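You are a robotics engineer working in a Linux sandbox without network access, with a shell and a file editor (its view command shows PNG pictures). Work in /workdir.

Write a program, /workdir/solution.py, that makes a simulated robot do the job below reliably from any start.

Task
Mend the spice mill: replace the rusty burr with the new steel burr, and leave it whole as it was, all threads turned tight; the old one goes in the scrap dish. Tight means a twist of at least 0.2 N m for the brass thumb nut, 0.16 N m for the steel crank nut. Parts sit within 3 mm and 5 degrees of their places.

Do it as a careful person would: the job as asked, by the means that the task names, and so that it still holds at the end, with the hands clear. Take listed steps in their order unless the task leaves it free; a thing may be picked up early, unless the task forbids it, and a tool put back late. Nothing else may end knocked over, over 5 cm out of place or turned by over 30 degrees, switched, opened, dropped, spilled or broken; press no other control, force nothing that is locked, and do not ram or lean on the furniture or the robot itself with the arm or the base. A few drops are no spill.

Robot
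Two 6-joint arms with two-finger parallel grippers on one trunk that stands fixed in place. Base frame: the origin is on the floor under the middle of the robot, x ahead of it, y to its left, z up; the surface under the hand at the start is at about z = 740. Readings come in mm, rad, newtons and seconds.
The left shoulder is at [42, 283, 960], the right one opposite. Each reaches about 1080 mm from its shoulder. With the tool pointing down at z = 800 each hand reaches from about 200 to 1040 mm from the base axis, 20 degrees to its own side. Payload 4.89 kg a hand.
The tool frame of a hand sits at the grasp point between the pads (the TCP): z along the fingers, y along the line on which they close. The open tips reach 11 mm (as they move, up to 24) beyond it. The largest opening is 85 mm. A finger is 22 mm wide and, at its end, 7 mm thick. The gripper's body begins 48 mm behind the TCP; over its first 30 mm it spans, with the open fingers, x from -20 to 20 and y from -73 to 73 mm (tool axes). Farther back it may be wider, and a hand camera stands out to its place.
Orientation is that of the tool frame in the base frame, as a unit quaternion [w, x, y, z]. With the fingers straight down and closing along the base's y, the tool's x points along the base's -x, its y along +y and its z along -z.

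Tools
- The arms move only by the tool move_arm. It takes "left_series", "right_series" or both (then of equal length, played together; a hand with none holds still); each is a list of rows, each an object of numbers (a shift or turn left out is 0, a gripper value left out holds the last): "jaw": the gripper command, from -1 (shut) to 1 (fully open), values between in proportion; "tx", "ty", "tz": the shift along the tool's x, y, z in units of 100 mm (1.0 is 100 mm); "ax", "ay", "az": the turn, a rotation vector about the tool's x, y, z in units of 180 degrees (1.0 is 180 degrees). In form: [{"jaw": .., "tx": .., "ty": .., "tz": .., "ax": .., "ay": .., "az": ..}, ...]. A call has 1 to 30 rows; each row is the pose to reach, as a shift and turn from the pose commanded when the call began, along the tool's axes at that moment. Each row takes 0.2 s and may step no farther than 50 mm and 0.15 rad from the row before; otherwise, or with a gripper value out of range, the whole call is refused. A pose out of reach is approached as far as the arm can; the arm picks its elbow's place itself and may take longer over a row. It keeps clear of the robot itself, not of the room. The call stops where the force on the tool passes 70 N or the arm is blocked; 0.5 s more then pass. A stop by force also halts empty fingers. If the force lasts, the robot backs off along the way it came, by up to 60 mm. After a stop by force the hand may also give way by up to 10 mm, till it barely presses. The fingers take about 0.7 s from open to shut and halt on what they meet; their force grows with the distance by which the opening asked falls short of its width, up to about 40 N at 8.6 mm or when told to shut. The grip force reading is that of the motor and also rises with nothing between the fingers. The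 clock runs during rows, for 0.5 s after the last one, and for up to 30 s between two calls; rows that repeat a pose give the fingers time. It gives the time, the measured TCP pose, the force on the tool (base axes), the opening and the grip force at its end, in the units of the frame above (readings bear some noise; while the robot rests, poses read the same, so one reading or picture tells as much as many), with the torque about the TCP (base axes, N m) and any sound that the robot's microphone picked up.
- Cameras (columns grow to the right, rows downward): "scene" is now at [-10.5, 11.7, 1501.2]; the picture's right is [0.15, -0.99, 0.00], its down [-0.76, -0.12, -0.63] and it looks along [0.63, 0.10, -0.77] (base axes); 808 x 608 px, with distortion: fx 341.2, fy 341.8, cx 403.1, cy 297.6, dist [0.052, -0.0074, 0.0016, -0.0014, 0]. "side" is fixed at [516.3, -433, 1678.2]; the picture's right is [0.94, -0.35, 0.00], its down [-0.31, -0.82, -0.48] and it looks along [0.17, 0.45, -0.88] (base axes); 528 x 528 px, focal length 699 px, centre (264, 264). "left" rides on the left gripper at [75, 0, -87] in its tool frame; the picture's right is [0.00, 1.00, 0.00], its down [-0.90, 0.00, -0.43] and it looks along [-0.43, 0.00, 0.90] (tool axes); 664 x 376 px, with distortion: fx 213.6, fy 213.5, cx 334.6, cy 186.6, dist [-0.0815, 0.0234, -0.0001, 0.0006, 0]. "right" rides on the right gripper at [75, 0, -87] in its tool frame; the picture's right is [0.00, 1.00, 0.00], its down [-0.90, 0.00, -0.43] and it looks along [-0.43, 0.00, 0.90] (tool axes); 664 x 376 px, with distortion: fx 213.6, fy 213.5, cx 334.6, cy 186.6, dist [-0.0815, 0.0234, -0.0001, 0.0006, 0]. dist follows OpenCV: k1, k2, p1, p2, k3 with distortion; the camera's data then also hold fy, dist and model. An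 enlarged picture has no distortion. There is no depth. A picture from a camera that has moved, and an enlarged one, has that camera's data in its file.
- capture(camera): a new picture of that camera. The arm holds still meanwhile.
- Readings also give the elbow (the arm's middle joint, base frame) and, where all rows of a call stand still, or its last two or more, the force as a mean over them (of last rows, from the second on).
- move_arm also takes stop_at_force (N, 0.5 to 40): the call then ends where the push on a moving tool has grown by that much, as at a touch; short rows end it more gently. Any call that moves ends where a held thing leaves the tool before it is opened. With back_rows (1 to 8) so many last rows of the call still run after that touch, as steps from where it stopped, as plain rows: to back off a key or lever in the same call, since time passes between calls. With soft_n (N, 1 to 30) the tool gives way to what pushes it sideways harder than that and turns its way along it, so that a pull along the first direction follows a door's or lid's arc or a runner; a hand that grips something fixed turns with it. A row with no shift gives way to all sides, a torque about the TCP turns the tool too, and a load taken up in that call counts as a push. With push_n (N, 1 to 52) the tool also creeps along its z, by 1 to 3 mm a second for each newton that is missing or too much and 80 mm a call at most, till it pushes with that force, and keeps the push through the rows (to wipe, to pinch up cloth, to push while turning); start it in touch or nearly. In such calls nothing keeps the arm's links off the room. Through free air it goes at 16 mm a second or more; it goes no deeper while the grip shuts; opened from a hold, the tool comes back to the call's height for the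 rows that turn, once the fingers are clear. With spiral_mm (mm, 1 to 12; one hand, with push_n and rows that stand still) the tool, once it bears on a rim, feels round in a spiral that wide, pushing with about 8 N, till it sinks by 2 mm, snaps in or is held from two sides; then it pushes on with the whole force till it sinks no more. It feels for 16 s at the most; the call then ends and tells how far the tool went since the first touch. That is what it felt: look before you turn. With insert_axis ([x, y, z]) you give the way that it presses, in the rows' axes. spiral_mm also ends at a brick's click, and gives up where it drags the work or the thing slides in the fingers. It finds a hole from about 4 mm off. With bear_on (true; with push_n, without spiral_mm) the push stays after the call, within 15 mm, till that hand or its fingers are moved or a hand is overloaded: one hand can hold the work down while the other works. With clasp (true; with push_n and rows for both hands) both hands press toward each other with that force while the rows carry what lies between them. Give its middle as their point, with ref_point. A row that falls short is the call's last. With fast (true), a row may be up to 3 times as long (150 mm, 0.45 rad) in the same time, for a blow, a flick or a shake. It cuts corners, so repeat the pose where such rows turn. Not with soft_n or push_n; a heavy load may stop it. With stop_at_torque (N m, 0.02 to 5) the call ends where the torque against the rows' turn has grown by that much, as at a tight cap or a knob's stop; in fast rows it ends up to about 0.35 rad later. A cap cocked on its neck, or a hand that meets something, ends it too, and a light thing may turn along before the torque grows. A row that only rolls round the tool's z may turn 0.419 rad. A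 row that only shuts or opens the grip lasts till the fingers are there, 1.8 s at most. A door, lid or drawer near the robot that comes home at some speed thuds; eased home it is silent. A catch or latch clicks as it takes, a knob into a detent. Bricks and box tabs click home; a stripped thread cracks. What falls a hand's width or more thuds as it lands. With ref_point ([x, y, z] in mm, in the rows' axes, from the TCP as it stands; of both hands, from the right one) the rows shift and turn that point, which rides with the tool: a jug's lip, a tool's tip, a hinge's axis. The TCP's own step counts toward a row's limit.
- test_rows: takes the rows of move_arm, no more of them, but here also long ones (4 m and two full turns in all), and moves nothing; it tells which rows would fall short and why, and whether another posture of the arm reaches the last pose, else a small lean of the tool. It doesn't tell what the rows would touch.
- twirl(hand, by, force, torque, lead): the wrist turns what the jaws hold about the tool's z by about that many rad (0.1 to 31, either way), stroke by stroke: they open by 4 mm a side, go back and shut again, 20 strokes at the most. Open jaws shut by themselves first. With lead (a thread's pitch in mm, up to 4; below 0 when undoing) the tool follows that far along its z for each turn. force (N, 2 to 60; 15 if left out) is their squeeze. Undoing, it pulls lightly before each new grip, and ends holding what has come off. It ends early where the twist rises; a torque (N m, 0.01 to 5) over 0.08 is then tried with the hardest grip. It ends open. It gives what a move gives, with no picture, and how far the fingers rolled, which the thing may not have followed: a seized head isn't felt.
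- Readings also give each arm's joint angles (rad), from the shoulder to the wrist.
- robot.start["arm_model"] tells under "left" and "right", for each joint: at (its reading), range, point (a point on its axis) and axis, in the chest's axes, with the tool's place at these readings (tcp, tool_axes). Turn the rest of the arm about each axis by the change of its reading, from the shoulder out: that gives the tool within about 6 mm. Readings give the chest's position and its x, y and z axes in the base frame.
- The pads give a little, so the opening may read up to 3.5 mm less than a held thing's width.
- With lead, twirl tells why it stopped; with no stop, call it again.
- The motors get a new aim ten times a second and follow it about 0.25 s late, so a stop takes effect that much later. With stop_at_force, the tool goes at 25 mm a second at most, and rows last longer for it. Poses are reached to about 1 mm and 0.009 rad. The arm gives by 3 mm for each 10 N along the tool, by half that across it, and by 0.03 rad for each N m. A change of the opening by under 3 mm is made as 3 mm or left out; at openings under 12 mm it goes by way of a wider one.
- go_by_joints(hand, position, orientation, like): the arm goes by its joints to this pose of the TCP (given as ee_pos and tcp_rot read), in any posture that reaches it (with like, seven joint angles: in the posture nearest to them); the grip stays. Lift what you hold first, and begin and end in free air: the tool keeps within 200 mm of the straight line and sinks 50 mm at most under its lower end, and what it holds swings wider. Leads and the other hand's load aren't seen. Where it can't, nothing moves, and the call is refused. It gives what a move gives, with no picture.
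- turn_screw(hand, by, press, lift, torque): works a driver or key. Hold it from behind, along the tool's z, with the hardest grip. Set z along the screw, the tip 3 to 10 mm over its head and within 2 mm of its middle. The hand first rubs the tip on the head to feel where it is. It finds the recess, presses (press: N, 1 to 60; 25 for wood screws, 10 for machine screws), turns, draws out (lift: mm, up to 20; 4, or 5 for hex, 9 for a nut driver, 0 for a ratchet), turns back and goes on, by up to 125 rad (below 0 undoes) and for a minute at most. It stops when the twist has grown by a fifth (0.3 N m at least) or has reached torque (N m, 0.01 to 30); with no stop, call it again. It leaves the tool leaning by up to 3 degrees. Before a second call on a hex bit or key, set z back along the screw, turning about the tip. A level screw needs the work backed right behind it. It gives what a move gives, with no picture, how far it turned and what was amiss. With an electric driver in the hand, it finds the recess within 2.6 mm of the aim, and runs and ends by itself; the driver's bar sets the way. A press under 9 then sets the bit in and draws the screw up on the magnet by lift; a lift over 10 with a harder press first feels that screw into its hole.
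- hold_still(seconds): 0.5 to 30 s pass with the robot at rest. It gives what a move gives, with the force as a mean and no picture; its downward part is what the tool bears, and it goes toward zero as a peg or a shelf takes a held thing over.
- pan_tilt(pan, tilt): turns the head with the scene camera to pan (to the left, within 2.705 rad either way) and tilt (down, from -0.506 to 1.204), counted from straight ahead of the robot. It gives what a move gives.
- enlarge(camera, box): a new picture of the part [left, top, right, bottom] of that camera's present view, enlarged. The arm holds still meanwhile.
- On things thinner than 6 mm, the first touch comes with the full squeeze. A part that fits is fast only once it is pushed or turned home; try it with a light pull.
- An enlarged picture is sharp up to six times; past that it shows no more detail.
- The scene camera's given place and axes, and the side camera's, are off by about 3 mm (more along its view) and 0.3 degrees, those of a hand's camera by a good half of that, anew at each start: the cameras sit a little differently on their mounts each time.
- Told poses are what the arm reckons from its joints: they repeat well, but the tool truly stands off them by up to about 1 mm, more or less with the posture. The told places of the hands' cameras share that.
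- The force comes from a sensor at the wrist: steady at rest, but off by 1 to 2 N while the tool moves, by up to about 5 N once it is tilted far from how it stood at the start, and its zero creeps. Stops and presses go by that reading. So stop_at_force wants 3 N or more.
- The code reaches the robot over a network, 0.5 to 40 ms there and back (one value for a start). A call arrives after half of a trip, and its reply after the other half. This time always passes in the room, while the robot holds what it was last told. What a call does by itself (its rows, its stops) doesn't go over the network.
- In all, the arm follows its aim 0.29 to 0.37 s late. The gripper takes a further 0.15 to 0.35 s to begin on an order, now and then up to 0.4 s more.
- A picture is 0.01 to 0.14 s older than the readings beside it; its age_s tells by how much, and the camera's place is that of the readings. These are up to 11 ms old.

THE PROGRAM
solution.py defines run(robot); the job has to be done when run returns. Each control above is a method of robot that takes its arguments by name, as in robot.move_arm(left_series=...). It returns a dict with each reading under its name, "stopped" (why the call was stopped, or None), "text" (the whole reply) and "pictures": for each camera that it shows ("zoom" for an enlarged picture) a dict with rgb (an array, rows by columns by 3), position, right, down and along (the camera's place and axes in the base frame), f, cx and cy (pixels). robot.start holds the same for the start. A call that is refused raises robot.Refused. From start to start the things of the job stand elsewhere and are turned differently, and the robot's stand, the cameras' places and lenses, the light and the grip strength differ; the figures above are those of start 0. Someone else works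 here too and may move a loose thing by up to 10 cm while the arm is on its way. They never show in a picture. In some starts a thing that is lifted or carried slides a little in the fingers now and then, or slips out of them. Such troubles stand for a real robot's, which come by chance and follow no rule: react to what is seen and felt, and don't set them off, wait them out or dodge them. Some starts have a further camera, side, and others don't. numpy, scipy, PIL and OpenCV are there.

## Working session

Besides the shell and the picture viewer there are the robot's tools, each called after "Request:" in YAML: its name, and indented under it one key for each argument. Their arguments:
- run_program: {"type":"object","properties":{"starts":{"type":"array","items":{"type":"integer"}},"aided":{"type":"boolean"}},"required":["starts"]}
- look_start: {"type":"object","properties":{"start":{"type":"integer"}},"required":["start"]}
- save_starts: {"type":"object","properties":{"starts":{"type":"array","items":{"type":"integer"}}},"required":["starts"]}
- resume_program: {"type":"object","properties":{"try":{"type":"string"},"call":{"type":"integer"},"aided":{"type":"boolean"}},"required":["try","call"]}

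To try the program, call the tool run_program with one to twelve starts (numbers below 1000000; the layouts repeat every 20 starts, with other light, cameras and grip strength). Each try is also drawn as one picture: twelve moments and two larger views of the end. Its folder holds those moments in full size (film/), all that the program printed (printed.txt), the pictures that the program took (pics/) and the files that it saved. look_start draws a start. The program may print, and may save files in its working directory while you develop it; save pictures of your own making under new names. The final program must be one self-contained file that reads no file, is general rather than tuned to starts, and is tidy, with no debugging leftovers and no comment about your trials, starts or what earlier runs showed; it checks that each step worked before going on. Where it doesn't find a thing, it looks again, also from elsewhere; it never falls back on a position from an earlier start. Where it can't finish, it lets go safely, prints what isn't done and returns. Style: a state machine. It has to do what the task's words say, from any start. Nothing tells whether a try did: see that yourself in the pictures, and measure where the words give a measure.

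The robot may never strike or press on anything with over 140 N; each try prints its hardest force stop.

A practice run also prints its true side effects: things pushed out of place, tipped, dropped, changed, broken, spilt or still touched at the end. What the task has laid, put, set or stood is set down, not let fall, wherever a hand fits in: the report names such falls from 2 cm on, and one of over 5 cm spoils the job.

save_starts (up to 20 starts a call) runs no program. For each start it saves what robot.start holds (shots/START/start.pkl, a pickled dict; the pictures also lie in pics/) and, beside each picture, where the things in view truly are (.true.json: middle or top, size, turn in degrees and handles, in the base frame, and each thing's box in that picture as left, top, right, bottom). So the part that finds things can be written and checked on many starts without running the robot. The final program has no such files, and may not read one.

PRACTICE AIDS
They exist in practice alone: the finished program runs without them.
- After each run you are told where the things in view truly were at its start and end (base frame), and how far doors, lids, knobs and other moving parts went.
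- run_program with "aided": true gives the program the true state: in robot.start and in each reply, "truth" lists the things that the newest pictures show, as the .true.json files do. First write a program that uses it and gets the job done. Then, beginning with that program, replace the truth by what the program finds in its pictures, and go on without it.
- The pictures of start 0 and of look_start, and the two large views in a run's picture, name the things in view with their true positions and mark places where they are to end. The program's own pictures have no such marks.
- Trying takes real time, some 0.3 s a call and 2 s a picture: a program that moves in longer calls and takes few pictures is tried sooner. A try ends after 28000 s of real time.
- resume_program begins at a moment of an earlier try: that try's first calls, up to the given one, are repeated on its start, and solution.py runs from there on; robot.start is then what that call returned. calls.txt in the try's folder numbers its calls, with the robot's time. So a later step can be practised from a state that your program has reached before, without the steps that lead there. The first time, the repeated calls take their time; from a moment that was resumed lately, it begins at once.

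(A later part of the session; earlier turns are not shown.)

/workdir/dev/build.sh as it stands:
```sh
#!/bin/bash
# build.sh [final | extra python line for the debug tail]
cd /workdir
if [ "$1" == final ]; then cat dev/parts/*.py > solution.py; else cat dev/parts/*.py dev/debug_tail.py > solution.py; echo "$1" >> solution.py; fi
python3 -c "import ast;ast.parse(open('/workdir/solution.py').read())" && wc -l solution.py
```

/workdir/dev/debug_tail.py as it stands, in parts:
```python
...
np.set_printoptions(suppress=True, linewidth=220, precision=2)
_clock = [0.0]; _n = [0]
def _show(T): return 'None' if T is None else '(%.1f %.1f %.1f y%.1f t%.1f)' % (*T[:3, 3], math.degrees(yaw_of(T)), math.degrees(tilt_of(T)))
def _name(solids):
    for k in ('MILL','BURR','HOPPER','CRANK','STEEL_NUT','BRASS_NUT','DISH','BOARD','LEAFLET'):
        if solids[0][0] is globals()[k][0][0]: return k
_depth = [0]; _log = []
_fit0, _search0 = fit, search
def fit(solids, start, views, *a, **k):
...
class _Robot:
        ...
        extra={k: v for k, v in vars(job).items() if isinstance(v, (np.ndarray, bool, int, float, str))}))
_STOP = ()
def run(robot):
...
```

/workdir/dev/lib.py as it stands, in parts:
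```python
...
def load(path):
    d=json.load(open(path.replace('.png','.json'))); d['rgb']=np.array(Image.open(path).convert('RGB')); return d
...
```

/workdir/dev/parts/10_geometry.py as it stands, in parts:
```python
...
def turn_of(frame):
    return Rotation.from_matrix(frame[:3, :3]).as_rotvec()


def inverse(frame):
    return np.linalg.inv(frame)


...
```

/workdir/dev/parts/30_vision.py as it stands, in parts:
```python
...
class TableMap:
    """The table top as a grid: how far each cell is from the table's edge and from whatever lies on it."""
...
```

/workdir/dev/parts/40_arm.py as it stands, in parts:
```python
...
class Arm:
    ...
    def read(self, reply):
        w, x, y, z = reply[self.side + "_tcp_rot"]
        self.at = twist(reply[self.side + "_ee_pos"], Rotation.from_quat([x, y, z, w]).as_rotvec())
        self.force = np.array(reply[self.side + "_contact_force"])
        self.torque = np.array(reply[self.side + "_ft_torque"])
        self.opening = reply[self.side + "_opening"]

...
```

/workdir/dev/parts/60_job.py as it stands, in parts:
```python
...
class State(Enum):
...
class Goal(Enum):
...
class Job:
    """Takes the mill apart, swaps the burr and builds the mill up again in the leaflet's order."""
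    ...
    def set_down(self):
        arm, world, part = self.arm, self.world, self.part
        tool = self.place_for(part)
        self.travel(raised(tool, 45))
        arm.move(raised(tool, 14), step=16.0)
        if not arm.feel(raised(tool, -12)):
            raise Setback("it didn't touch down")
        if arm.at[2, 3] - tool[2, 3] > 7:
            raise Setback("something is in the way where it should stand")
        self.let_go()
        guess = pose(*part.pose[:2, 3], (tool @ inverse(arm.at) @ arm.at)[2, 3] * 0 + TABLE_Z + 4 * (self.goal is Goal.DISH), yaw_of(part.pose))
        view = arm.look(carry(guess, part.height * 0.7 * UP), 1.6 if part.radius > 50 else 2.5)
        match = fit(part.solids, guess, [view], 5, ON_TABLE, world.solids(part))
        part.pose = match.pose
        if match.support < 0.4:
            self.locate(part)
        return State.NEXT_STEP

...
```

Request:
run_program:
  starts: [0,5,6]

```text
start 0: the program ran to its end; ended at 66 s after 24 calls; force stops 0; side effects: none; picture: runs/015_start0/film.png
truly, at the start (base frame, mm): wooden spice mill middle [527.0, 77.0, 836.0], turned -109.0 degrees; steel burr middle [571.0, 326.0, 778.0], turned -26.0 degrees; copper hopper middle [527.0, 77.0, 873.0], turned -64.0 degrees; mill crank middle [492.0, 61.0, 925.0], turned -154.0 degrees; brass thumb nut middle [491.0, 151.0, 853.0], turned -109.0 degrees; brass thumb nut middle [562.0, 3.0, 853.0], turned -109.0 degrees; steel crank nut middle [527.0, 77.0, 927.0], turned -109.0 degrees; rusty burr middle [527.0, 77.0, 880.0], turned -154.0 degrees; spice scrap top [657.0, -152.0, 744.0], turned -90.0 degrees; spice mill drawer middle [504.0, 85.0, 774.0], slid to 0.0 (shut 0.0, open 70.0); spare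 part board middle [684.0, 320.0, 750.0], turned -94.0 degrees
truly, at the end (base frame, mm): wooden spice mill middle [527.0, 77.0, 836.0], turned -109.0 degrees; steel burr middle [571.0, 326.0, 778.0], turned -26.0 degrees; copper hopper middle [527.0, 77.0, 873.0], turned -64.0 degrees; mill crank middle [492.0, 61.0, 925.0], turned -154.0 degrees; brass thumb nut middle [491.0, 151.0, 853.0], turned -109.0 degrees; brass thumb nut middle [562.0, 3.0, 853.0], turned -109.0 degrees; steel crank nut middle [527.0, 77.0, 927.0], turned -109.0 degrees; rusty burr middle [527.0, 77.0, 880.0], turned -154.0 degrees; spice scrap top [657.0, -152.0, 744.0], turned -90.0 degrees; spare part board middle [684.0, 320.0, 750.0], turned -94.0 degrees; spice mill drawer middle [504.0, 85.0, 774.0], slid to 0.0 (shut 0.0, open 70.0); striped t-shirt middle [724.0, 626.0, 771.0], its own corners (two of the hem, then the upper outer ends) [[758.0, 598.0, 742.0], [700.0, 609.0, 741.0], [638.0, 594.0, 741.0], [772.0, 663.0, 741.0]], the middle of its top edge [660.0, 645.0, 759.0], 20% lying open
truly, parts that move: spice mill drawer slides from 0 (shut) to 70 (open) mm: 0 at the start, 0 to 0 on the way, 0 at the end
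== SURVEY steel crank nut #0 0s cpu 1
   search MILL 13s ['(526.6 79.0 740.0 y25.5 t0.0) 0.52', '(526.6 78.9 740.0 y25.5 t0.0) 0.52', '(520.4 119.7 740.0 y42.4 t0.0) 0.22'] pics [-1, -1, -1]
   search CRANK 1s ['(522.8 76.1 908.6 y-157.4 t0.0) 0.38', '(522.8 76.2 908.6 y-157.3 t0.0) 0.38'] pics [-1, -1, -1]
   search LEAFLET 3s ['(894.4 5.9 740.0 y-69.2 t0.0) 0.53', '(894.4 5.9 740.0 y-69.2 t0.0) 0.53', '(926.8 -95.7 740.0 y-72.5 t0.0) 0.37'] pics [-1, -1, -1]
   search DISH 8s ['(658.6 -150.1 740.0 y-91.0 t0.0) 0.41', '(658.6 -150.1 740.0 y88.9 t0.0) 0.41', '(1052.7 -286.8 740.0 y-89.6 t0.0) 0.33'] pics [-1, -1, -1]
   search BOARD 5s ['(682.6 320.4 740.0 y86.1 t0.0) 0.55', '(682.6 320.4 740.0 y86.1 t0.0) 0.55', '(656.7 -153.4 740.0 y89.9 t0.0) 0.43'] pics [-1, -1, -1]
   fit MILL (527.8 78.0 740.0 y25.6 t0.0) sup 0.73 d [ 1.21 -1.    0.  ] dyaw 0.2 pics [5, 7, 9, 11]
   fit CRANK (527.8 77.8 907.9 y-154.7 t0.8) sup 0.68 d [-0.08 -0.21 -0.66] dyaw 2.6 pics [5, 7, 9, 11]
   search BURR 9s ['(572.0 327.2 737.6 y-24.7 t0.6) 0.72', '(572.0 327.2 737.7 y-24.8 t0.6) 0.72', '(556.1 338.6 740.9 y-25.7 t14.7) 0.56'] pics [13, 15, 17]
   fit BURR (571.9 326.7 739.8 y-26.8 t0.3) sup 0.80 d [-0.1  -0.5   2.19] dyaw -2.1 pics [20, 22, 24]
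   search BURR 2s ['(571.8 326.7 739.8 y-26.8 t0.3) 0.80', '(571.9 326.6 739.8 y-26.8 t0.3) 0.80', '(578.8 345.5 743.4 y-115.1 t15.7) 0.54'] pics [20, 22, 24]
== FIND steel crank nut #24 66s cpu 44
mount [(array([-1.98,  0.41,  0.34]), array([-0.18,  4.62,  0.07])), (array([0., 0., 0.]), array([0., 0., 0.]))]
END real 89s sim 66s calls 24 mill (527.8 78.0 740.0 y25.6 t0.0) dish (658.6 -150.1 740.0 y-91.0 t0.0) board (682.6 320.4 740.0 y86.1 t0.0) burr (571.8 326.7 739.8 y-26.8 t0.3)

start 5: the program ran to its end; ended at 64 s after 24 calls; force stops 0; side effects: none; picture: runs/015_start5/film.png
truly, at the start (base frame, mm): wooden spice mill middle [531.0, 49.0, 836.0], turned -66.0 degrees; steel burr middle [686.0, 282.0, 782.0], turned -130.0 degrees; copper hopper middle [531.0, 49.0, 873.0], turned -21.0 degrees; mill crank middle [517.0, 13.0, 925.0], turned -111.0 degrees; brass thumb nut middle [454.0, 79.0, 853.0], turned -66.0 degrees; brass thumb nut middle [607.0, 20.0, 853.0], turned -66.0 degrees; steel crank nut middle [531.0, 49.0, 927.0], turned -66.0 degrees; rusty burr middle [531.0, 49.0, 880.0], turned -111.0 degrees; spice scrap top [649.0, -164.0, 744.0], turned -125.0 degrees; spare part board middle [687.0, 358.0, 750.0], turned -103.0 degrees; striped t-shirt middle [724.0, 626.0, 771.0], its own corners (two of the hem, then the upper outer ends) [[758.0, 598.0, 742.0], [700.0, 609.0, 741.0], [638.0, 594.0, 741.0], [772.0, 663.0, 741.0]], the middle of its top edge [660.0, 645.0, 759.0], 20% lying open; scrap dish middle [649.0, -164.0, 752.0], turned -125.0 degrees
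truly, at the end (base frame, mm): wooden spice mill middle [531.0, 49.0, 836.0], turned -66.0 degrees; steel burr middle [686.0, 282.0, 782.0], turned -130.0 degrees; copper hopper middle [531.0, 49.0, 873.0], turned -21.0 degrees; mill crank middle [517.0, 13.0, 925.0], turned -111.0 degrees; brass thumb nut middle [454.0, 79.0, 853.0], turned -66.0 degrees; brass thumb nut middle [607.0, 20.0, 853.0], turned -66.0 degrees; steel crank nut middle [531.0, 49.0, 927.0], turned -66.0 degrees; rusty burr middle [531.0, 49.0, 880.0], turned -111.0 degrees; spice scrap top [649.0, -164.0, 744.0], turned -125.0 degrees; spare part board middle [687.0, 358.0, 750.0], turned -103.0 degrees; spice mill leaflet middle [894.0, 64.0, 873.0], turned -83.0 degrees; spice mill drawer middle [509.0, 40.0, 774.0], slid to 0.0 (shut 0.0, open 70.0); striped t-shirt middle [724.0, 626.0, 771.0], its own corners (two of the hem, then the upper outer ends) [[758.0, 598.0, 742.0], [700.0, 609.0, 741.0], [638.0, 594.0, 741.0], [772.0, 663.0, 741.0]], the middle of its top edge [660.0, 645.0, 759.0], 20% lying open
truly, parts that move: spice mill drawer slides from 0 (shut) to 70 (open) mm: 0 at the start, 0 to 0 on the way, 0 at the end
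== SURVEY steel crank nut #0 0s cpu 1
   search MILL 13s ['(531.0 44.2 740.0 y68.2 t0.0) 0.55', '(531.0 44.2 740.0 y68.2 t0.0) 0.55', '(545.8 12.3 740.0 y68.8 t0.0) 0.23'] pics [-1, -1, -1]
   search CRANK 1s ['(530.8 43.4 908.6 y-112.4 t0.0) 0.42', '(530.8 43.4 908.6 y-112.4 t0.0) 0.42'] pics [-1, -1, -1]
   search LEAFLET 3s ['(890.3 58.2 740.0 y-82.9 t0.0) 0.85', '(890.3 58.2 740.0 y-82.9 t0.0) 0.85', '(904.3 -53.6 740.0 y-83.0 t0.0) 0.54'] pics [-1, -1, -1]
   search DISH 9s ['(648.7 -169.2 740.0 y61.2 t0.0) 0.36', '(645.2 -165.0 740.0 y56.2 t0.0) 0.36', '(743.3 603.6 740.0 y-56.7 t0.0) 0.26'] pics [-1, -1, -1]
   search BOARD 6s ['(688.0 353.5 740.0 y77.1 t0.0) 0.54', '(692.2 348.6 740.0 y-12.7 t0.0) 0.39', '(709.9 457.8 740.0 y-12.6 t0.0) 0.29'] pics [-1, -1, -1]
   fit MILL (531.9 48.4 740.0 y68.7 t0.0) sup 0.77 d [0.93 4.19 0.  ] dyaw 0.5 pics [5, 7, 9, 11]
   fit CRANK (531.8 48.4 908.0 y-111.4 t0.7) sup 0.65 d [-0.14 -0.06 -0.64] dyaw 0.6 pics [5, 7, 9, 11]
   search BURR 7s ['(689.5 292.7 745.1 y-127.6 t18.0) 0.69', '(688.4 292.3 744.3 y-106.3 t17.8) 0.57', '(684.2 275.1 741.9 y-40.1 t4.1) 0.56'] pics [13, 15, 17]
   fit BURR (689.9 292.6 745.6 y-129.6 t17.7) sup 0.80 d [ 0.35 -0.1   0.48] dyaw -1.9 pics [20, 22, 24]
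   search BURR 2s ['(690.6 291.6 745.4 y-128.8 t17.0) 0.80', '(698.5 287.3 745.3 y-128.1 t16.9) 0.63', '(675.6 288.2 744.3 y-40.5 t15.5) 0.53'] pics [20, 22, 24]
== FIND steel crank nut #24 64s cpu 44
mount [(array([ 0.78, -0.29,  2.47]), array([1.35, 1.71, 1.33])), (array([0., 0., 0.]), array([0., 0., 0.]))]
END real 94s sim 64s calls 24 mill (531.9 48.4 740.0 y68.7 t0.0) dish (648.7 -169.2 740.0 y61.2 t0.0) board (688.0 353.5 740.0 y77.1 t0.0) burr (690.6 291.6 745.4 y-128.8 t17.0)

start 6: the program ran to its end; ended at 66 s after 24 calls; force stops 0; side effects: none; picture: runs/015_start6/film.png
truly, at the start (base frame, mm): wooden spice mill middle [434.0, 55.0, 836.0], turned -124.0 degrees; steel burr middle [707.0, 353.0, 753.0], turned -100.0 degrees; copper hopper middle [434.0, 55.0, 873.0], turned -79.0 degrees; mill crank middle [396.0, 47.0, 925.0], turned -169.0 degrees; brass thumb nut middle [418.0, 135.0, 853.0], turned -124.0 degrees; brass thumb nut middle [450.0, -26.0, 853.0], turned -124.0 degrees; steel crank nut middle [434.0, 55.0, 927.0], turned -124.0 degrees; rusty burr middle [434.0, 55.0, 880.0], turned -169.0 degrees; spice scrap top [600.0, -157.0, 744.0], turned -68.0 degrees; spare part board middle [599.0, 405.0, 750.0], turned -94.0 degrees; scrap dish middle [600.0, -157.0, 752.0], turned -68.0 degrees; spice mill leaflet middle [843.0, 150.0, 873.0], turned -95.0 degrees
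truly, at the end (base frame, mm): wooden spice mill middle [434.0, 55.0, 836.0], turned -124.0 degrees; steel burr middle [707.0, 353.0, 753.0], turned -100.0 degrees; copper hopper middle [434.0, 55.0, 873.0], turned -79.0 degrees; mill crank middle [396.0, 47.0, 925.0], turned -169.0 degrees; brass thumb nut middle [418.0, 135.0, 853.0], turned -124.0 degrees; brass thumb nut middle [450.0, -26.0, 853.0], turned -124.0 degrees; steel crank nut middle [434.0, 55.0, 927.0], turned -124.0 degrees; rusty burr middle [434.0, 55.0, 880.0], turned -169.0 degrees; spice scrap top [600.0, -157.0, 744.0], turned -68.0 degrees; spare part board middle [599.0, 405.0, 750.0], turned -94.0 degrees; spice mill leaflet middle [843.0, 150.0, 873.0], turned -95.0 degrees; striped t-shirt middle [674.0, 676.0, 771.0], its own corners (two of the hem, then the upper outer ends) [[708.0, 648.0, 742.0], [650.0, 659.0, 741.0], [588.0, 644.0, 741.0], [722.0, 713.0, 741.0]], the middle of its top edge [610.0, 695.0, 759.0], 20% lying open; spice mill drawer middle [414.0, 68.0, 774.0], slid to 0.0 (shut 0.0, open 70.0)
truly, parts that move: spice mill drawer slides from 0 (shut) to 70 (open) mm: 0 at the start, 0 to 0 on the way, 0 at the end
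== SURVEY steel crank nut #0 0s cpu 0
   search MILL 13s ['(435.6 55.5 740.0 y13.1 t0.0) 0.48', '(435.5 55.5 740.0 y13.1 t0.0) 0.48', '(731.4 76.0 740.0 y48.5 t0.0) 0.23'] pics [-1, -1, -1]
   search CRANK 0s ['(433.3 54.4 908.6 y-165.5 t0.0) 0.37', '(433.3 54.4 908.6 y-165.5 t0.0) 0.37'] pics [-1, -1, -1]
   search LEAFLET 3s ['(840.1 152.2 740.0 y-95.5 t0.0) 0.72', '(840.1 152.2 740.0 y-95.5 t0.0) 0.72', '(850.2 257.3 740.0 y-95.4 t0.0) 0.42'] pics [-1, -1, -1]
   search DISH 9s ['(600.6 -153.0 740.0 y-68.3 t0.0) 0.45', '(602.3 -155.4 740.0 y-66.3 t0.0) 0.41', '(643.1 705.7 740.0 y50.2 t0.0) 0.28'] pics [-1, -1, -1]
   search BOARD 5s ['(599.3 407.9 740.0 y-94.0 t0.0) 0.51', '(599.3 407.9 740.0 y86.0 t0.0) 0.51', '(618.8 -173.6 740.0 y-67.6 t0.0) 0.39'] pics [-1, -1, -1]
   fit MILL (433.8 55.7 740.0 y11.0 t0.0) sup 0.78 d [-1.83  0.26  0.  ] dyaw -2.1 pics [5, 7, 9, 11]
   fit CRANK (433.7 55.5 908.0 y-168.9 t0.7) sup 0.66 d [-0.07 -0.23 -0.6 ] dyaw -1.3 pics [5, 7, 9, 11]
   search BURR 7s ['(669.3 362.3 759.2 y179.6 t97.7) 0.65', '(669.3 362.3 759.2 y179.5 t97.7) 0.65', '(671.9 371.3 758.6 y165.3 t97.4) 0.45'] pics [13, 15, 17]
   fit BURR (669.4 362.6 758.9 y-130.2 t97.9) sup 0.80 d [ 0.13  0.37 -0.37] dyaw 50.2 pics [20, 22, 24]
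   search BURR 2s ['(669.4 362.6 758.9 y-130.8 t97.9) 0.79', '(668.0 355.8 759.1 y-161.6 t97.6) 0.51', '(660.2 364.4 758.9 y130.5 t96.6) 0.39'] pics [20, 22, 24]
== FIND steel crank nut #24 66s cpu 44
mount [(array([-2.34, -0.19,  1.45]), array([ 2.25, -0.14,  0.99])), (array([0., 0., 0.]), array([0., 0., 0.]))]
END real 94s sim 66s calls 24 mill (433.8 55.7 740.0 y11.0 t0.0) dish (600.6 -153.0 740.0 y-68.3 t0.0) board (599.3 407.9 740.0 y-94.0 t0.0) burr (669.4 362.6 758.9 y-130.2 t97.9)
```

```bash
cd /workdir; for r in $(ls -d runs/* | tail -3); do echo $r; cut -c1-260 $r/printed.txt; done
```

```text
runs/015_start0
== SURVEY steel crank nut #0 0s cpu 1
   search MILL 13s ['(526.6 79.0 740.0 y25.5 t0.0) 0.52', '(526.6 78.9 740.0 y25.5 t0.0) 0.52', '(520.4 119.7 740.0 y42.4 t0.0) 0.22'] pics [-1, -1, -1]
   search CRANK 1s ['(522.8 76.1 908.6 y-157.4 t0.0) 0.38', '(522.8 76.2 908.6 y-157.3 t0.0) 0.38'] pics [-1, -1, -1]
   search LEAFLET 3s ['(894.4 5.9 740.0 y-69.2 t0.0) 0.53', '(894.4 5.9 740.0 y-69.2 t0.0) 0.53', '(926.8 -95.7 740.0 y-72.5 t0.0) 0.37'] pics [-1, -1, -1]
   search DISH 8s ['(658.6 -150.1 740.0 y-91.0 t0.0) 0.41', '(658.6 -150.1 740.0 y88.9 t0.0) 0.41', '(1052.7 -286.8 740.0 y-89.6 t0.0) 0.33'] pics [-1, -1, -1]
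   search BOARD 5s ['(682.6 320.4 740.0 y86.1 t0.0) 0.55', '(682.6 320.4 740.0 y86.1 t0.0) 0.55', '(656.7 -153.4 740.0 y89.9 t0.0) 0.43'] pics [-1, -1, -1]
   fit MILL (527.8 78.0 740.0 y25.6 t0.0) sup 0.73 d [ 1.21 -1.    0.  ] dyaw 0.2 pics [5, 7, 9, 11]
   fit CRANK (527.8 77.8 907.9 y-154.7 t0.8) sup 0.68 d [-0.08 -0.21 -0.66] dyaw 2.6 pics [5, 7, 9, 11]
   search BURR 9s ['(572.0 327.2 737.6 y-24.7 t0.6) 0.72', '(572.0 327.2 737.7 y-24.8 t0.6) 0.72', '(556.1 338.6 740.9 y-25.7 t14.7) 0.56'] pics [13, 15, 17]
   fit BURR (571.9 326.7 739.8 y-26.8 t0.3) sup 0.80 d [-0.1  -0.5   2.19] dyaw -2.1 pics [20, 22, 24]
   search BURR 2s ['(571.8 326.7 739.8 y-26.8 t0.3) 0.80', '(571.9 326.6 739.8 y-26.8 t0.3) 0.80', '(578.8 345.5 743.4 y-115.1 t15.7) 0.54'] pics [20, 22, 24]
== FIND steel crank nut #24 66s cpu 44
mount [(array([-1.98,  0.41,  0.34]), array([-0.18,  4.62,  0.07])), (array([0., 0., 0.]), array([0., 0., 0.]))]
END real 89s sim 66s calls 24 mill (527.8 78.0 740.0 y25.6 t0.0) dish (658.6 -150.1 740.0 y-91.0 t0.0) board (682.6 320.4 740.0 y86.1 t0.0) burr (571.8 326.7 739.8 y-26.8 t0.3)
runs/015_start5
== SURVEY steel crank nut #0 0s cpu 1
   search MILL 13s ['(531.0 44.2 740.0 y68.2 t0.0) 0.55', '(531.0 44.2 740.0 y68.2 t0.0) 0.55', '(545.8 12.3 740.0 y68.8 t0.0) 0.23'] pics [-1, -1, -1]
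   search CRANK 1s ['(530.8 43.4 908.6 y-112.4 t0.0) 0.42', '(530.8 43.4 908.6 y-112.4 t0.0) 0.42'] pics [-1, -1, -1]
   search LEAFLET 3s ['(890.3 58.2 740.0 y-82.9 t0.0) 0.85', '(890.3 58.2 740.0 y-82.9 t0.0) 0.85', '(904.3 -53.6 740.0 y-83.0 t0.0) 0.54'] pics [-1, -1, -1]
   search DISH 9s ['(648.7 -169.2 740.0 y61.2 t0.0) 0.36', '(645.2 -165.0 740.0 y56.2 t0.0) 0.36', '(743.3 603.6 740.0 y-56.7 t0.0) 0.26'] pics [-1, -1, -1]
   search BOARD 6s ['(688.0 353.5 740.0 y77.1 t0.0) 0.54', '(692.2 348.6 740.0 y-12.7 t0.0) 0.39', '(709.9 457.8 740.0 y-12.6 t0.0) 0.29'] pics [-1, -1, -1]
   fit MILL (531.9 48.4 740.0 y68.7 t0.0) sup 0.77 d [0.93 4.19 0.  ] dyaw 0.5 pics [5, 7, 9, 11]
   fit CRANK (531.8 48.4 908.0 y-111.4 t0.7) sup 0.65 d [-0.14 -0.06 -0.64] dyaw 0.6 pics [5, 7, 9, 11]
   search BURR 7s ['(689.5 292.7 745.1 y-127.6 t18.0) 0.69', '(688.4 292.3 744.3 y-106.3 t17.8) 0.57', '(684.2 275.1 741.9 y-40.1 t4.1) 0.56'] pics [13, 15, 17]
   fit BURR (689.9 292.6 745.6 y-129.6 t17.7) sup 0.80 d [ 0.35 -0.1   0.48] dyaw -1.9 pics [20, 22, 24]
   search BURR 2s ['(690.6 291.6 745.4 y-128.8 t17.0) 0.80', '(698.5 287.3 745.3 y-128.1 t16.9) 0.63', '(675.6 288.2 744.3 y-40.5 t15.5) 0.53'] pics [20, 22, 24]
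== FIND steel crank nut #24 64s cpu 44
mount [(array([ 0.78, -0.29,  2.47]), array([1.35, 1.71, 1.33])), (array([0., 0., 0.]), array([0., 0., 0.]))]
END real 94s sim 64s calls 24 mill (531.9 48.4 740.0 y68.7 t0.0) dish (648.7 -169.2 740.0 y61.2 t0.0) board (688.0 353.5 740.0 y77.1 t0.0) burr (690.6 291.6 745.4 y-128.8 t17.0)
runs/015_start6
== SURVEY steel crank nut #0 0s cpu 0
   search MILL 13s ['(435.6 55.5 740.0 y13.1 t0.0) 0.48', '(435.5 55.5 740.0 y13.1 t0.0) 0.48', '(731.4 76.0 740.0 y48.5 t0.0) 0.23'] pics [-1, -1, -1]
   search CRANK 0s ['(433.3 54.4 908.6 y-165.5 t0.0) 0.37', '(433.3 54.4 908.6 y-165.5 t0.0) 0.37'] pics [-1, -1, -1]
   search LEAFLET 3s ['(840.1 152.2 740.0 y-95.5 t0.0) 0.72', '(840.1 152.2 740.0 y-95.5 t0.0) 0.72', '(850.2 257.3 740.0 y-95.4 t0.0) 0.42'] pics [-1, -1, -1]
   search DISH 9s ['(600.6 -153.0 740.0 y-68.3 t0.0) 0.45', '(602.3 -155.4 740.0 y-66.3 t0.0) 0.41', '(643.1 705.7 740.0 y50.2 t0.0) 0.28'] pics [-1, -1, -1]
   search BOARD 5s ['(599.3 407.9 740.0 y-94.0 t0.0) 0.51', '(599.3 407.9 740.0 y86.0 t0.0) 0.51', '(618.8 -173.6 740.0 y-67.6 t0.0) 0.39'] pics [-1, -1, -1]
   fit MILL (433.8 55.7 740.0 y11.0 t0.0) sup 0.78 d [-1.83  0.26  0.  ] dyaw -2.1 pics [5, 7, 9, 11]
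   fit CRANK (433.7 55.5 908.0 y-168.9 t0.7) sup 0.66 d [-0.07 -0.23 -0.6 ] dyaw -1.3 pics [5, 7, 9, 11]
   search BURR 7s ['(669.3 362.3 759.2 y179.6 t97.7) 0.65', '(669.3 362.3 759.2 y179.5 t97.7) 0.65', '(671.9 371.3 758.6 y165.3 t97.4) 0.45'] pics [13, 15, 17]
   fit BURR (669.4 362.6 758.9 y-130.2 t97.9) sup 0.80 d [ 0.13  0.37 -0.37] dyaw 50.2 pics [20, 22, 24]
   search BURR 2s ['(669.4 362.6 758.9 y-130.8 t97.9) 0.79', '(668.0 355.8 759.1 y-161.6 t97.6) 0.51', '(660.2 364.4 758.9 y130.5 t96.6) 0.39'] pics [20, 22, 24]
== FIND steel crank nut #24 66s cpu 44
mount [(array([-2.34, -0.19,  1.45]), array([ 2.25, -0.14,  0.99])), (array([0., 0., 0.]), array([0., 0., 0.]))]
END real 94s sim 66s calls 24 mill (433.8 55.7 740.0 y11.0 t0.0) dish (600.6 -153.0 740.0 y-68.3 t0.0) board (599.3 407.9 740.0 y-94.0 t0.0) burr (669.4 362.6 758.9 y-130.2 t97.9)
```

```bash
cd /workdir; python3 - <<'E'
p='dev/debug_tail.py'; s=open(p).read()
s=s.replace("_clock = [0.0]; _n = [0]\n","""_clock = [0.0]; _n = [0]
import builtins as _b
_out = open('debug.txt', 'w')
def print(*a, **k):
    _b.print(*a, file=_out, flush=True)
    if not str(a[0]).startswith(('   ', '==', 'mount')): _b.print('#%d' % _n[0], *[str(x)[:160] for x in a])
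""")
a=s.index('_STOP = ()')
s=s[:a]+'''_STOP = (); _RESUME = None
def run(robot):
    r = _Robot(robot); t = _time.time(); first = None
    if _RESUME:
        d = _pickle.load(open('/workdir/runs/%s/debug.pkl' % _RESUME[0], 'rb'))
        r.start = {**d['start'], **{k: v for k, v in robot.start.items() if k not in ('pictures', 'arm_model')}}
        if 'left_ee_pos' not in robot.start: r.start.update({k: v for k, v in robot.hold_still(seconds=0.5).items() if k != 'pictures'}); _n[0] += 1
    job = Job(r); w = job.world
    if _RESUME:
        st = _pickle.loads(d['states'][_RESUME[1], _RESUME[2]]); _n[0] += _RESUME[1]
        for p, v in zip(w.parts, st['parts']): vars(p).update(v)
        vars(w).update(st['world']); w.table = TableMap.__new__(TableMap); vars(w.table).update(d['table'])
        for a, v in zip(job.arms, st['arms']): vars(a).update(v)
        job.arm = job.arms[st['arm']]; job.steps = [(w.parts[i], Goal[g]) for i, g in st['steps']]
        job.part, job.goal = w.parts[st['part']], Goal[st['goal']]; vars(job).update(st['extra'])
        job.survey = lambda: State[_RESUME[3] if len(_RESUME) > 3 else _RESUME[2]]
    try: job.run()
    except Exception: print('CRASH', ); _b.print(_tb.format_exc()[-900:]); _out.write(_tb.format_exc())
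    print('mount', [(a.mount[:3, 3], turn_of(a.mount) * 1000) for a in job.arms])
    print('END real %.0fs sim %.0fs' % (_time.time() - t, _clock[0]))
    start = {k: v for k, v in r.start.items() if k != 'truth'}
    _pickle.dump(dict(log=_log, looks=_looks, states=_states, table=vars(w.table) if w.table else None, start=start), open('debug.pkl', 'wb'))
'''
open(p,'w').write(s)
p='dev/parts/60_job.py'; s=open(p).read()
s=s.replace("(tool @ inverse(arm.at) @ arm.at)[2, 3] * 0 + ","")
open(p,'w').write(s)
E
dev/build.sh
```

```text
1375 solution.py
```

Request:
run_program:
  starts: [0,1,2,3]

```text
start 0: the program ran to its end; ended at 757 s after 312 calls; force stops 0; side effects: none; picture: runs/016_start0/film.png
truly, at the start (base frame, mm): wooden spice mill middle [527.0, 77.0, 836.0], turned -109.0 degrees; steel burr middle [571.0, 326.0, 778.0], turned -26.0 degrees; copper hopper middle [527.0, 77.0, 873.0], turned -64.0 degrees; mill crank middle [492.0, 61.0, 925.0], turned -154.0 degrees; brass thumb nut middle [491.0, 151.0, 853.0], turned -109.0 degrees; brass thumb nut middle [562.0, 3.0, 853.0], turned -109.0 degrees; steel crank nut middle [527.0, 77.0, 927.0], turned -109.0 degrees; rusty burr middle [527.0, 77.0, 880.0], turned -154.0 degrees; spice scrap top [657.0, -152.0, 744.0], turned -90.0 degrees; spice mill drawer middle [504.0, 85.0, 774.0], slid to 0.0 (shut 0.0, open 70.0); spare part board middle [684.0, 320.0, 750.0], turned -94.0 degrees
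truly, at the end (base frame, mm): wooden spice mill middle [523.0, 79.0, 836.0], turned -107.0 degrees; steel burr middle [524.0, 79.0, 880.0], turned -63.0 degrees; copper hopper middle [524.0, 79.0, 873.0], turned -62.0 degrees; mill crank middle [489.0, 62.0, 925.0], turned -153.0 degrees; brass thumb nut middle [486.0, 151.0, 853.0], turned 176.0 degrees; brass thumb nut middle [561.0, 6.0, 853.0], turned -155.0 degrees; steel crank nut middle [523.0, 79.0, 927.0], turned 172.0 degrees; rusty burr middle [659.0, -149.0, 782.0], turned -150.0 degrees; spice scrap top [657.0, -152.0, 744.0], turned -90.0 degrees
truly, parts that move: spice mill drawer slides from 0 (shut) to 70 (open) mm: 0 at the start, 0 to 0 on the way, 0 at the end
#312 The mill is mended.
#312 END real 682s sim 757s

start 1: the program ran to its end; ended at 163 s after 62 calls; force stops 0; side effects: none; picture: runs/016_start1/film.png
truly, at the start (base frame, mm): wooden spice mill middle [551.0, 7.0, 836.0], turned -146.0 degrees; steel burr middle [755.0, 264.0, 778.0], turned 161.0 degrees; copper hopper middle [551.0, 7.0, 873.0], turned -101.0 degrees; mill crank middle [512.0, 14.0, 925.0], turned 169.0 degrees; brass thumb nut middle [566.0, 87.0, 853.0], turned -146.0 degrees; brass thumb nut middle [536.0, -74.0, 853.0], turned -146.0 degrees; steel crank nut middle [551.0, 7.0, 927.0], turned -146.0 degrees; rusty burr middle [551.0, 7.0, 880.0], turned 169.0 degrees; spice scrap top [715.0, -249.0, 744.0], turned -78.0 degrees; spice mill drawer middle [537.0, 27.0, 774.0], slid to 0.0 (shut 0.0, open 70.0); spare part board middle [677.0, 257.0, 750.0], turned -91.0 degrees; spice mill leaflet middle [927.0, 38.0, 873.0], turned -100.0 degrees
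truly, at the end (base frame, mm): wooden spice mill middle [551.0, 7.0, 836.0], turned -146.0 degrees; steel burr middle [755.0, 264.0, 778.0], turned 161.0 degrees; copper hopper middle [551.0, 7.0, 873.0], turned -101.0 degrees; mill crank middle [559.0, -256.0, 760.0], turned 137.0 degrees; brass thumb nut middle [566.0, 87.0, 853.0], turned -146.0 degrees; brass thumb nut middle [536.0, -74.0, 853.0], turned -146.0 degrees; steel crank nut middle [746.0, 91.0, 747.0], turned 176.0 degrees; rusty burr middle [551.0, 7.0, 880.0], turned 169.0 degrees; spice scrap top [715.0, -249.0, 744.0], turned -78.0 degrees; scrap dish middle [715.0, -249.0, 752.0], turned -78.0 degrees; spice mill drawer middle [537.0, 27.0, 774.0], slid to 0.0 (shut 0.0, open 70.0)
truly, parts that move: spice mill drawer slides from 0 (shut) to 70 (open) mm: 0 at the start, 0 to 0 on the way, 0 at the end
#62 crank: stopped in row 4 (left hand): the held thing left the tool; the commanded pose is now the measured one
#62 Stopped: stopped in row 4 (left hand): the held thing left the tool; the commanded pose is now the measured one
#62 Not done: crank set aside
#62 Not done: brass thumb nut set aside
#62 Not done: brass thumb nut set aside
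#62 Not done: hopper set aside
#62 Not done: rusty burr put in the scrap dish
#62 Not done: steel burr fitted to the mill
#62 Not done: hopper fitted to the mill
#62 Not done: brass thumb nut fitted to the mill
#62 Not done: brass thumb nut fitted to the mill
#62 Not done: crank fitted to the mill
#62 Not done: steel crank nut fitted to the mill
#62 END real 178s sim 163s

start 2: the program ran to its end; ended at 737 s after 300 calls; force stops 0; side effects: none; picture: runs/016_start2/film.png
truly, at the start (base frame, mm): wooden spice mill middle [382.0, 7.0, 836.0], turned -103.0 degrees; steel burr middle [548.0, 340.0, 786.0], turned -117.0 degrees; copper hopper middle [382.0, 7.0, 873.0], turned -58.0 degrees; mill crank middle [349.0, -14.0, 925.0], turned -148.0 degrees; brass thumb nut middle [339.0, 76.0, 853.0], turned -103.0 degrees; brass thumb nut middle [426.0, -63.0, 853.0], turned -103.0 degrees; steel crank nut middle [382.0, 7.0, 927.0], turned -103.0 degrees; rusty burr middle [382.0, 7.0, 880.0], turned -148.0 degrees; spice scrap top [574.0, -188.0, 744.0], turned -90.0 degrees; spare part board middle [534.0, 289.0, 750.0], turned -101.0 degrees; spice mill leaflet middle [772.0, 54.0, 873.0], turned -91.0 degrees; scrap dish middle [574.0, -188.0, 752.0], turned -90.0 degrees
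truly, at the end (base frame, mm): wooden spice mill middle [381.0, 9.0, 836.0], turned -102.0 degrees; steel burr middle [381.0, 9.0, 880.0], turned -146.0 degrees; copper hopper middle [381.0, 9.0, 873.0], turned -57.0 degrees; mill crank middle [349.0, -13.0, 925.0], turned -146.0 degrees; brass thumb nut middle [336.0, 77.0, 853.0], turned 170.0 degrees; brass thumb nut middle [426.0, -60.0, 853.0], turned -150.0 degrees; steel crank nut middle [381.0, 9.0, 927.0], turned 180.0 degrees; rusty burr middle [574.0, -187.0, 782.0], turned -146.0 degrees; spice scrap top [574.0, -188.0, 744.0], turned -90.0 degrees; striped t-shirt middle [624.0, 626.0, 771.0], its own corners (two of the hem, then the upper outer ends) [[658.0, 598.0, 742.0], [600.0, 609.0, 741.0], [538.0, 594.0, 741.0], [672.0, 663.0, 741.0]], the middle of its top edge [560.0, 645.0, 759.0], 20% lying open
truly, parts that move: spice mill drawer slides from 0 (shut) to 70 (open) mm: 0 at the start, 0 to 0 on the way, 0 at the end
#300 steel crank nut: the left arm didn't get there: 7 mm short
#300 Stopped: the left arm didn't get there: 7 mm short
#300 END real 658s sim 737s

start 3: the program ran to its end; ended at 728 s after 300 calls; force stops 0; side effects: none; picture: runs/016_start3/film.png
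truly, at the start (base frame, mm): wooden spice mill middle [620.0, 241.0, 836.0], turned -67.0 degrees; steel burr middle [668.0, 515.0, 786.0], turned 79.0 degrees; copper hopper middle [620.0, 241.0, 873.0], turned -22.0 degrees; mill crank middle [606.0, 205.0, 925.0], turned -112.0 degrees; brass thumb nut middle [544.0, 272.0, 853.0], turned -67.0 degrees; brass thumb nut middle [696.0, 211.0, 853.0], turned -67.0 degrees; steel crank nut middle [620.0, 241.0, 927.0], turned -67.0 degrees; rusty burr middle [620.0, 241.0, 880.0], turned -112.0 degrees; spice scrap top [641.0, 27.0, 744.0], turned -116.0 degrees; spice mill drawer middle [598.0, 232.0, 774.0], slid to 0.0 (shut 0.0, open 70.0); spare part board middle [668.0, 466.0, 750.0], turned -81.0 degrees
truly, at the end (base frame, mm): wooden spice mill middle [615.0, 244.0, 836.0], turned -69.0 degrees; steel burr middle [615.0, 245.0, 880.0], turned 67.0 degrees; copper hopper middle [615.0, 244.0, 873.0], turned -24.0 degrees; mill crank middle [599.0, 209.0, 925.0], turned -113.0 degrees; brass thumb nut middle [540.0, 278.0, 853.0], turned -131.0 degrees; brass thumb nut middle [690.0, 211.0, 853.0], turned -144.0 degrees; steel crank nut middle [615.0, 244.0, 927.0], turned 170.0 degrees; rusty burr middle [640.0, 28.0, 782.0], turned -121.0 degrees; spice scrap top [641.0, 27.0, 744.0], turned -116.0 degrees
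truly, parts that move: spice mill drawer slides from 0 (shut) to 70 (open) mm: 0 at the start, 0 to 0.1 on the way, 0.1 at the end
#300 The mill is mended.
#300 END real 674s sim 728s
```

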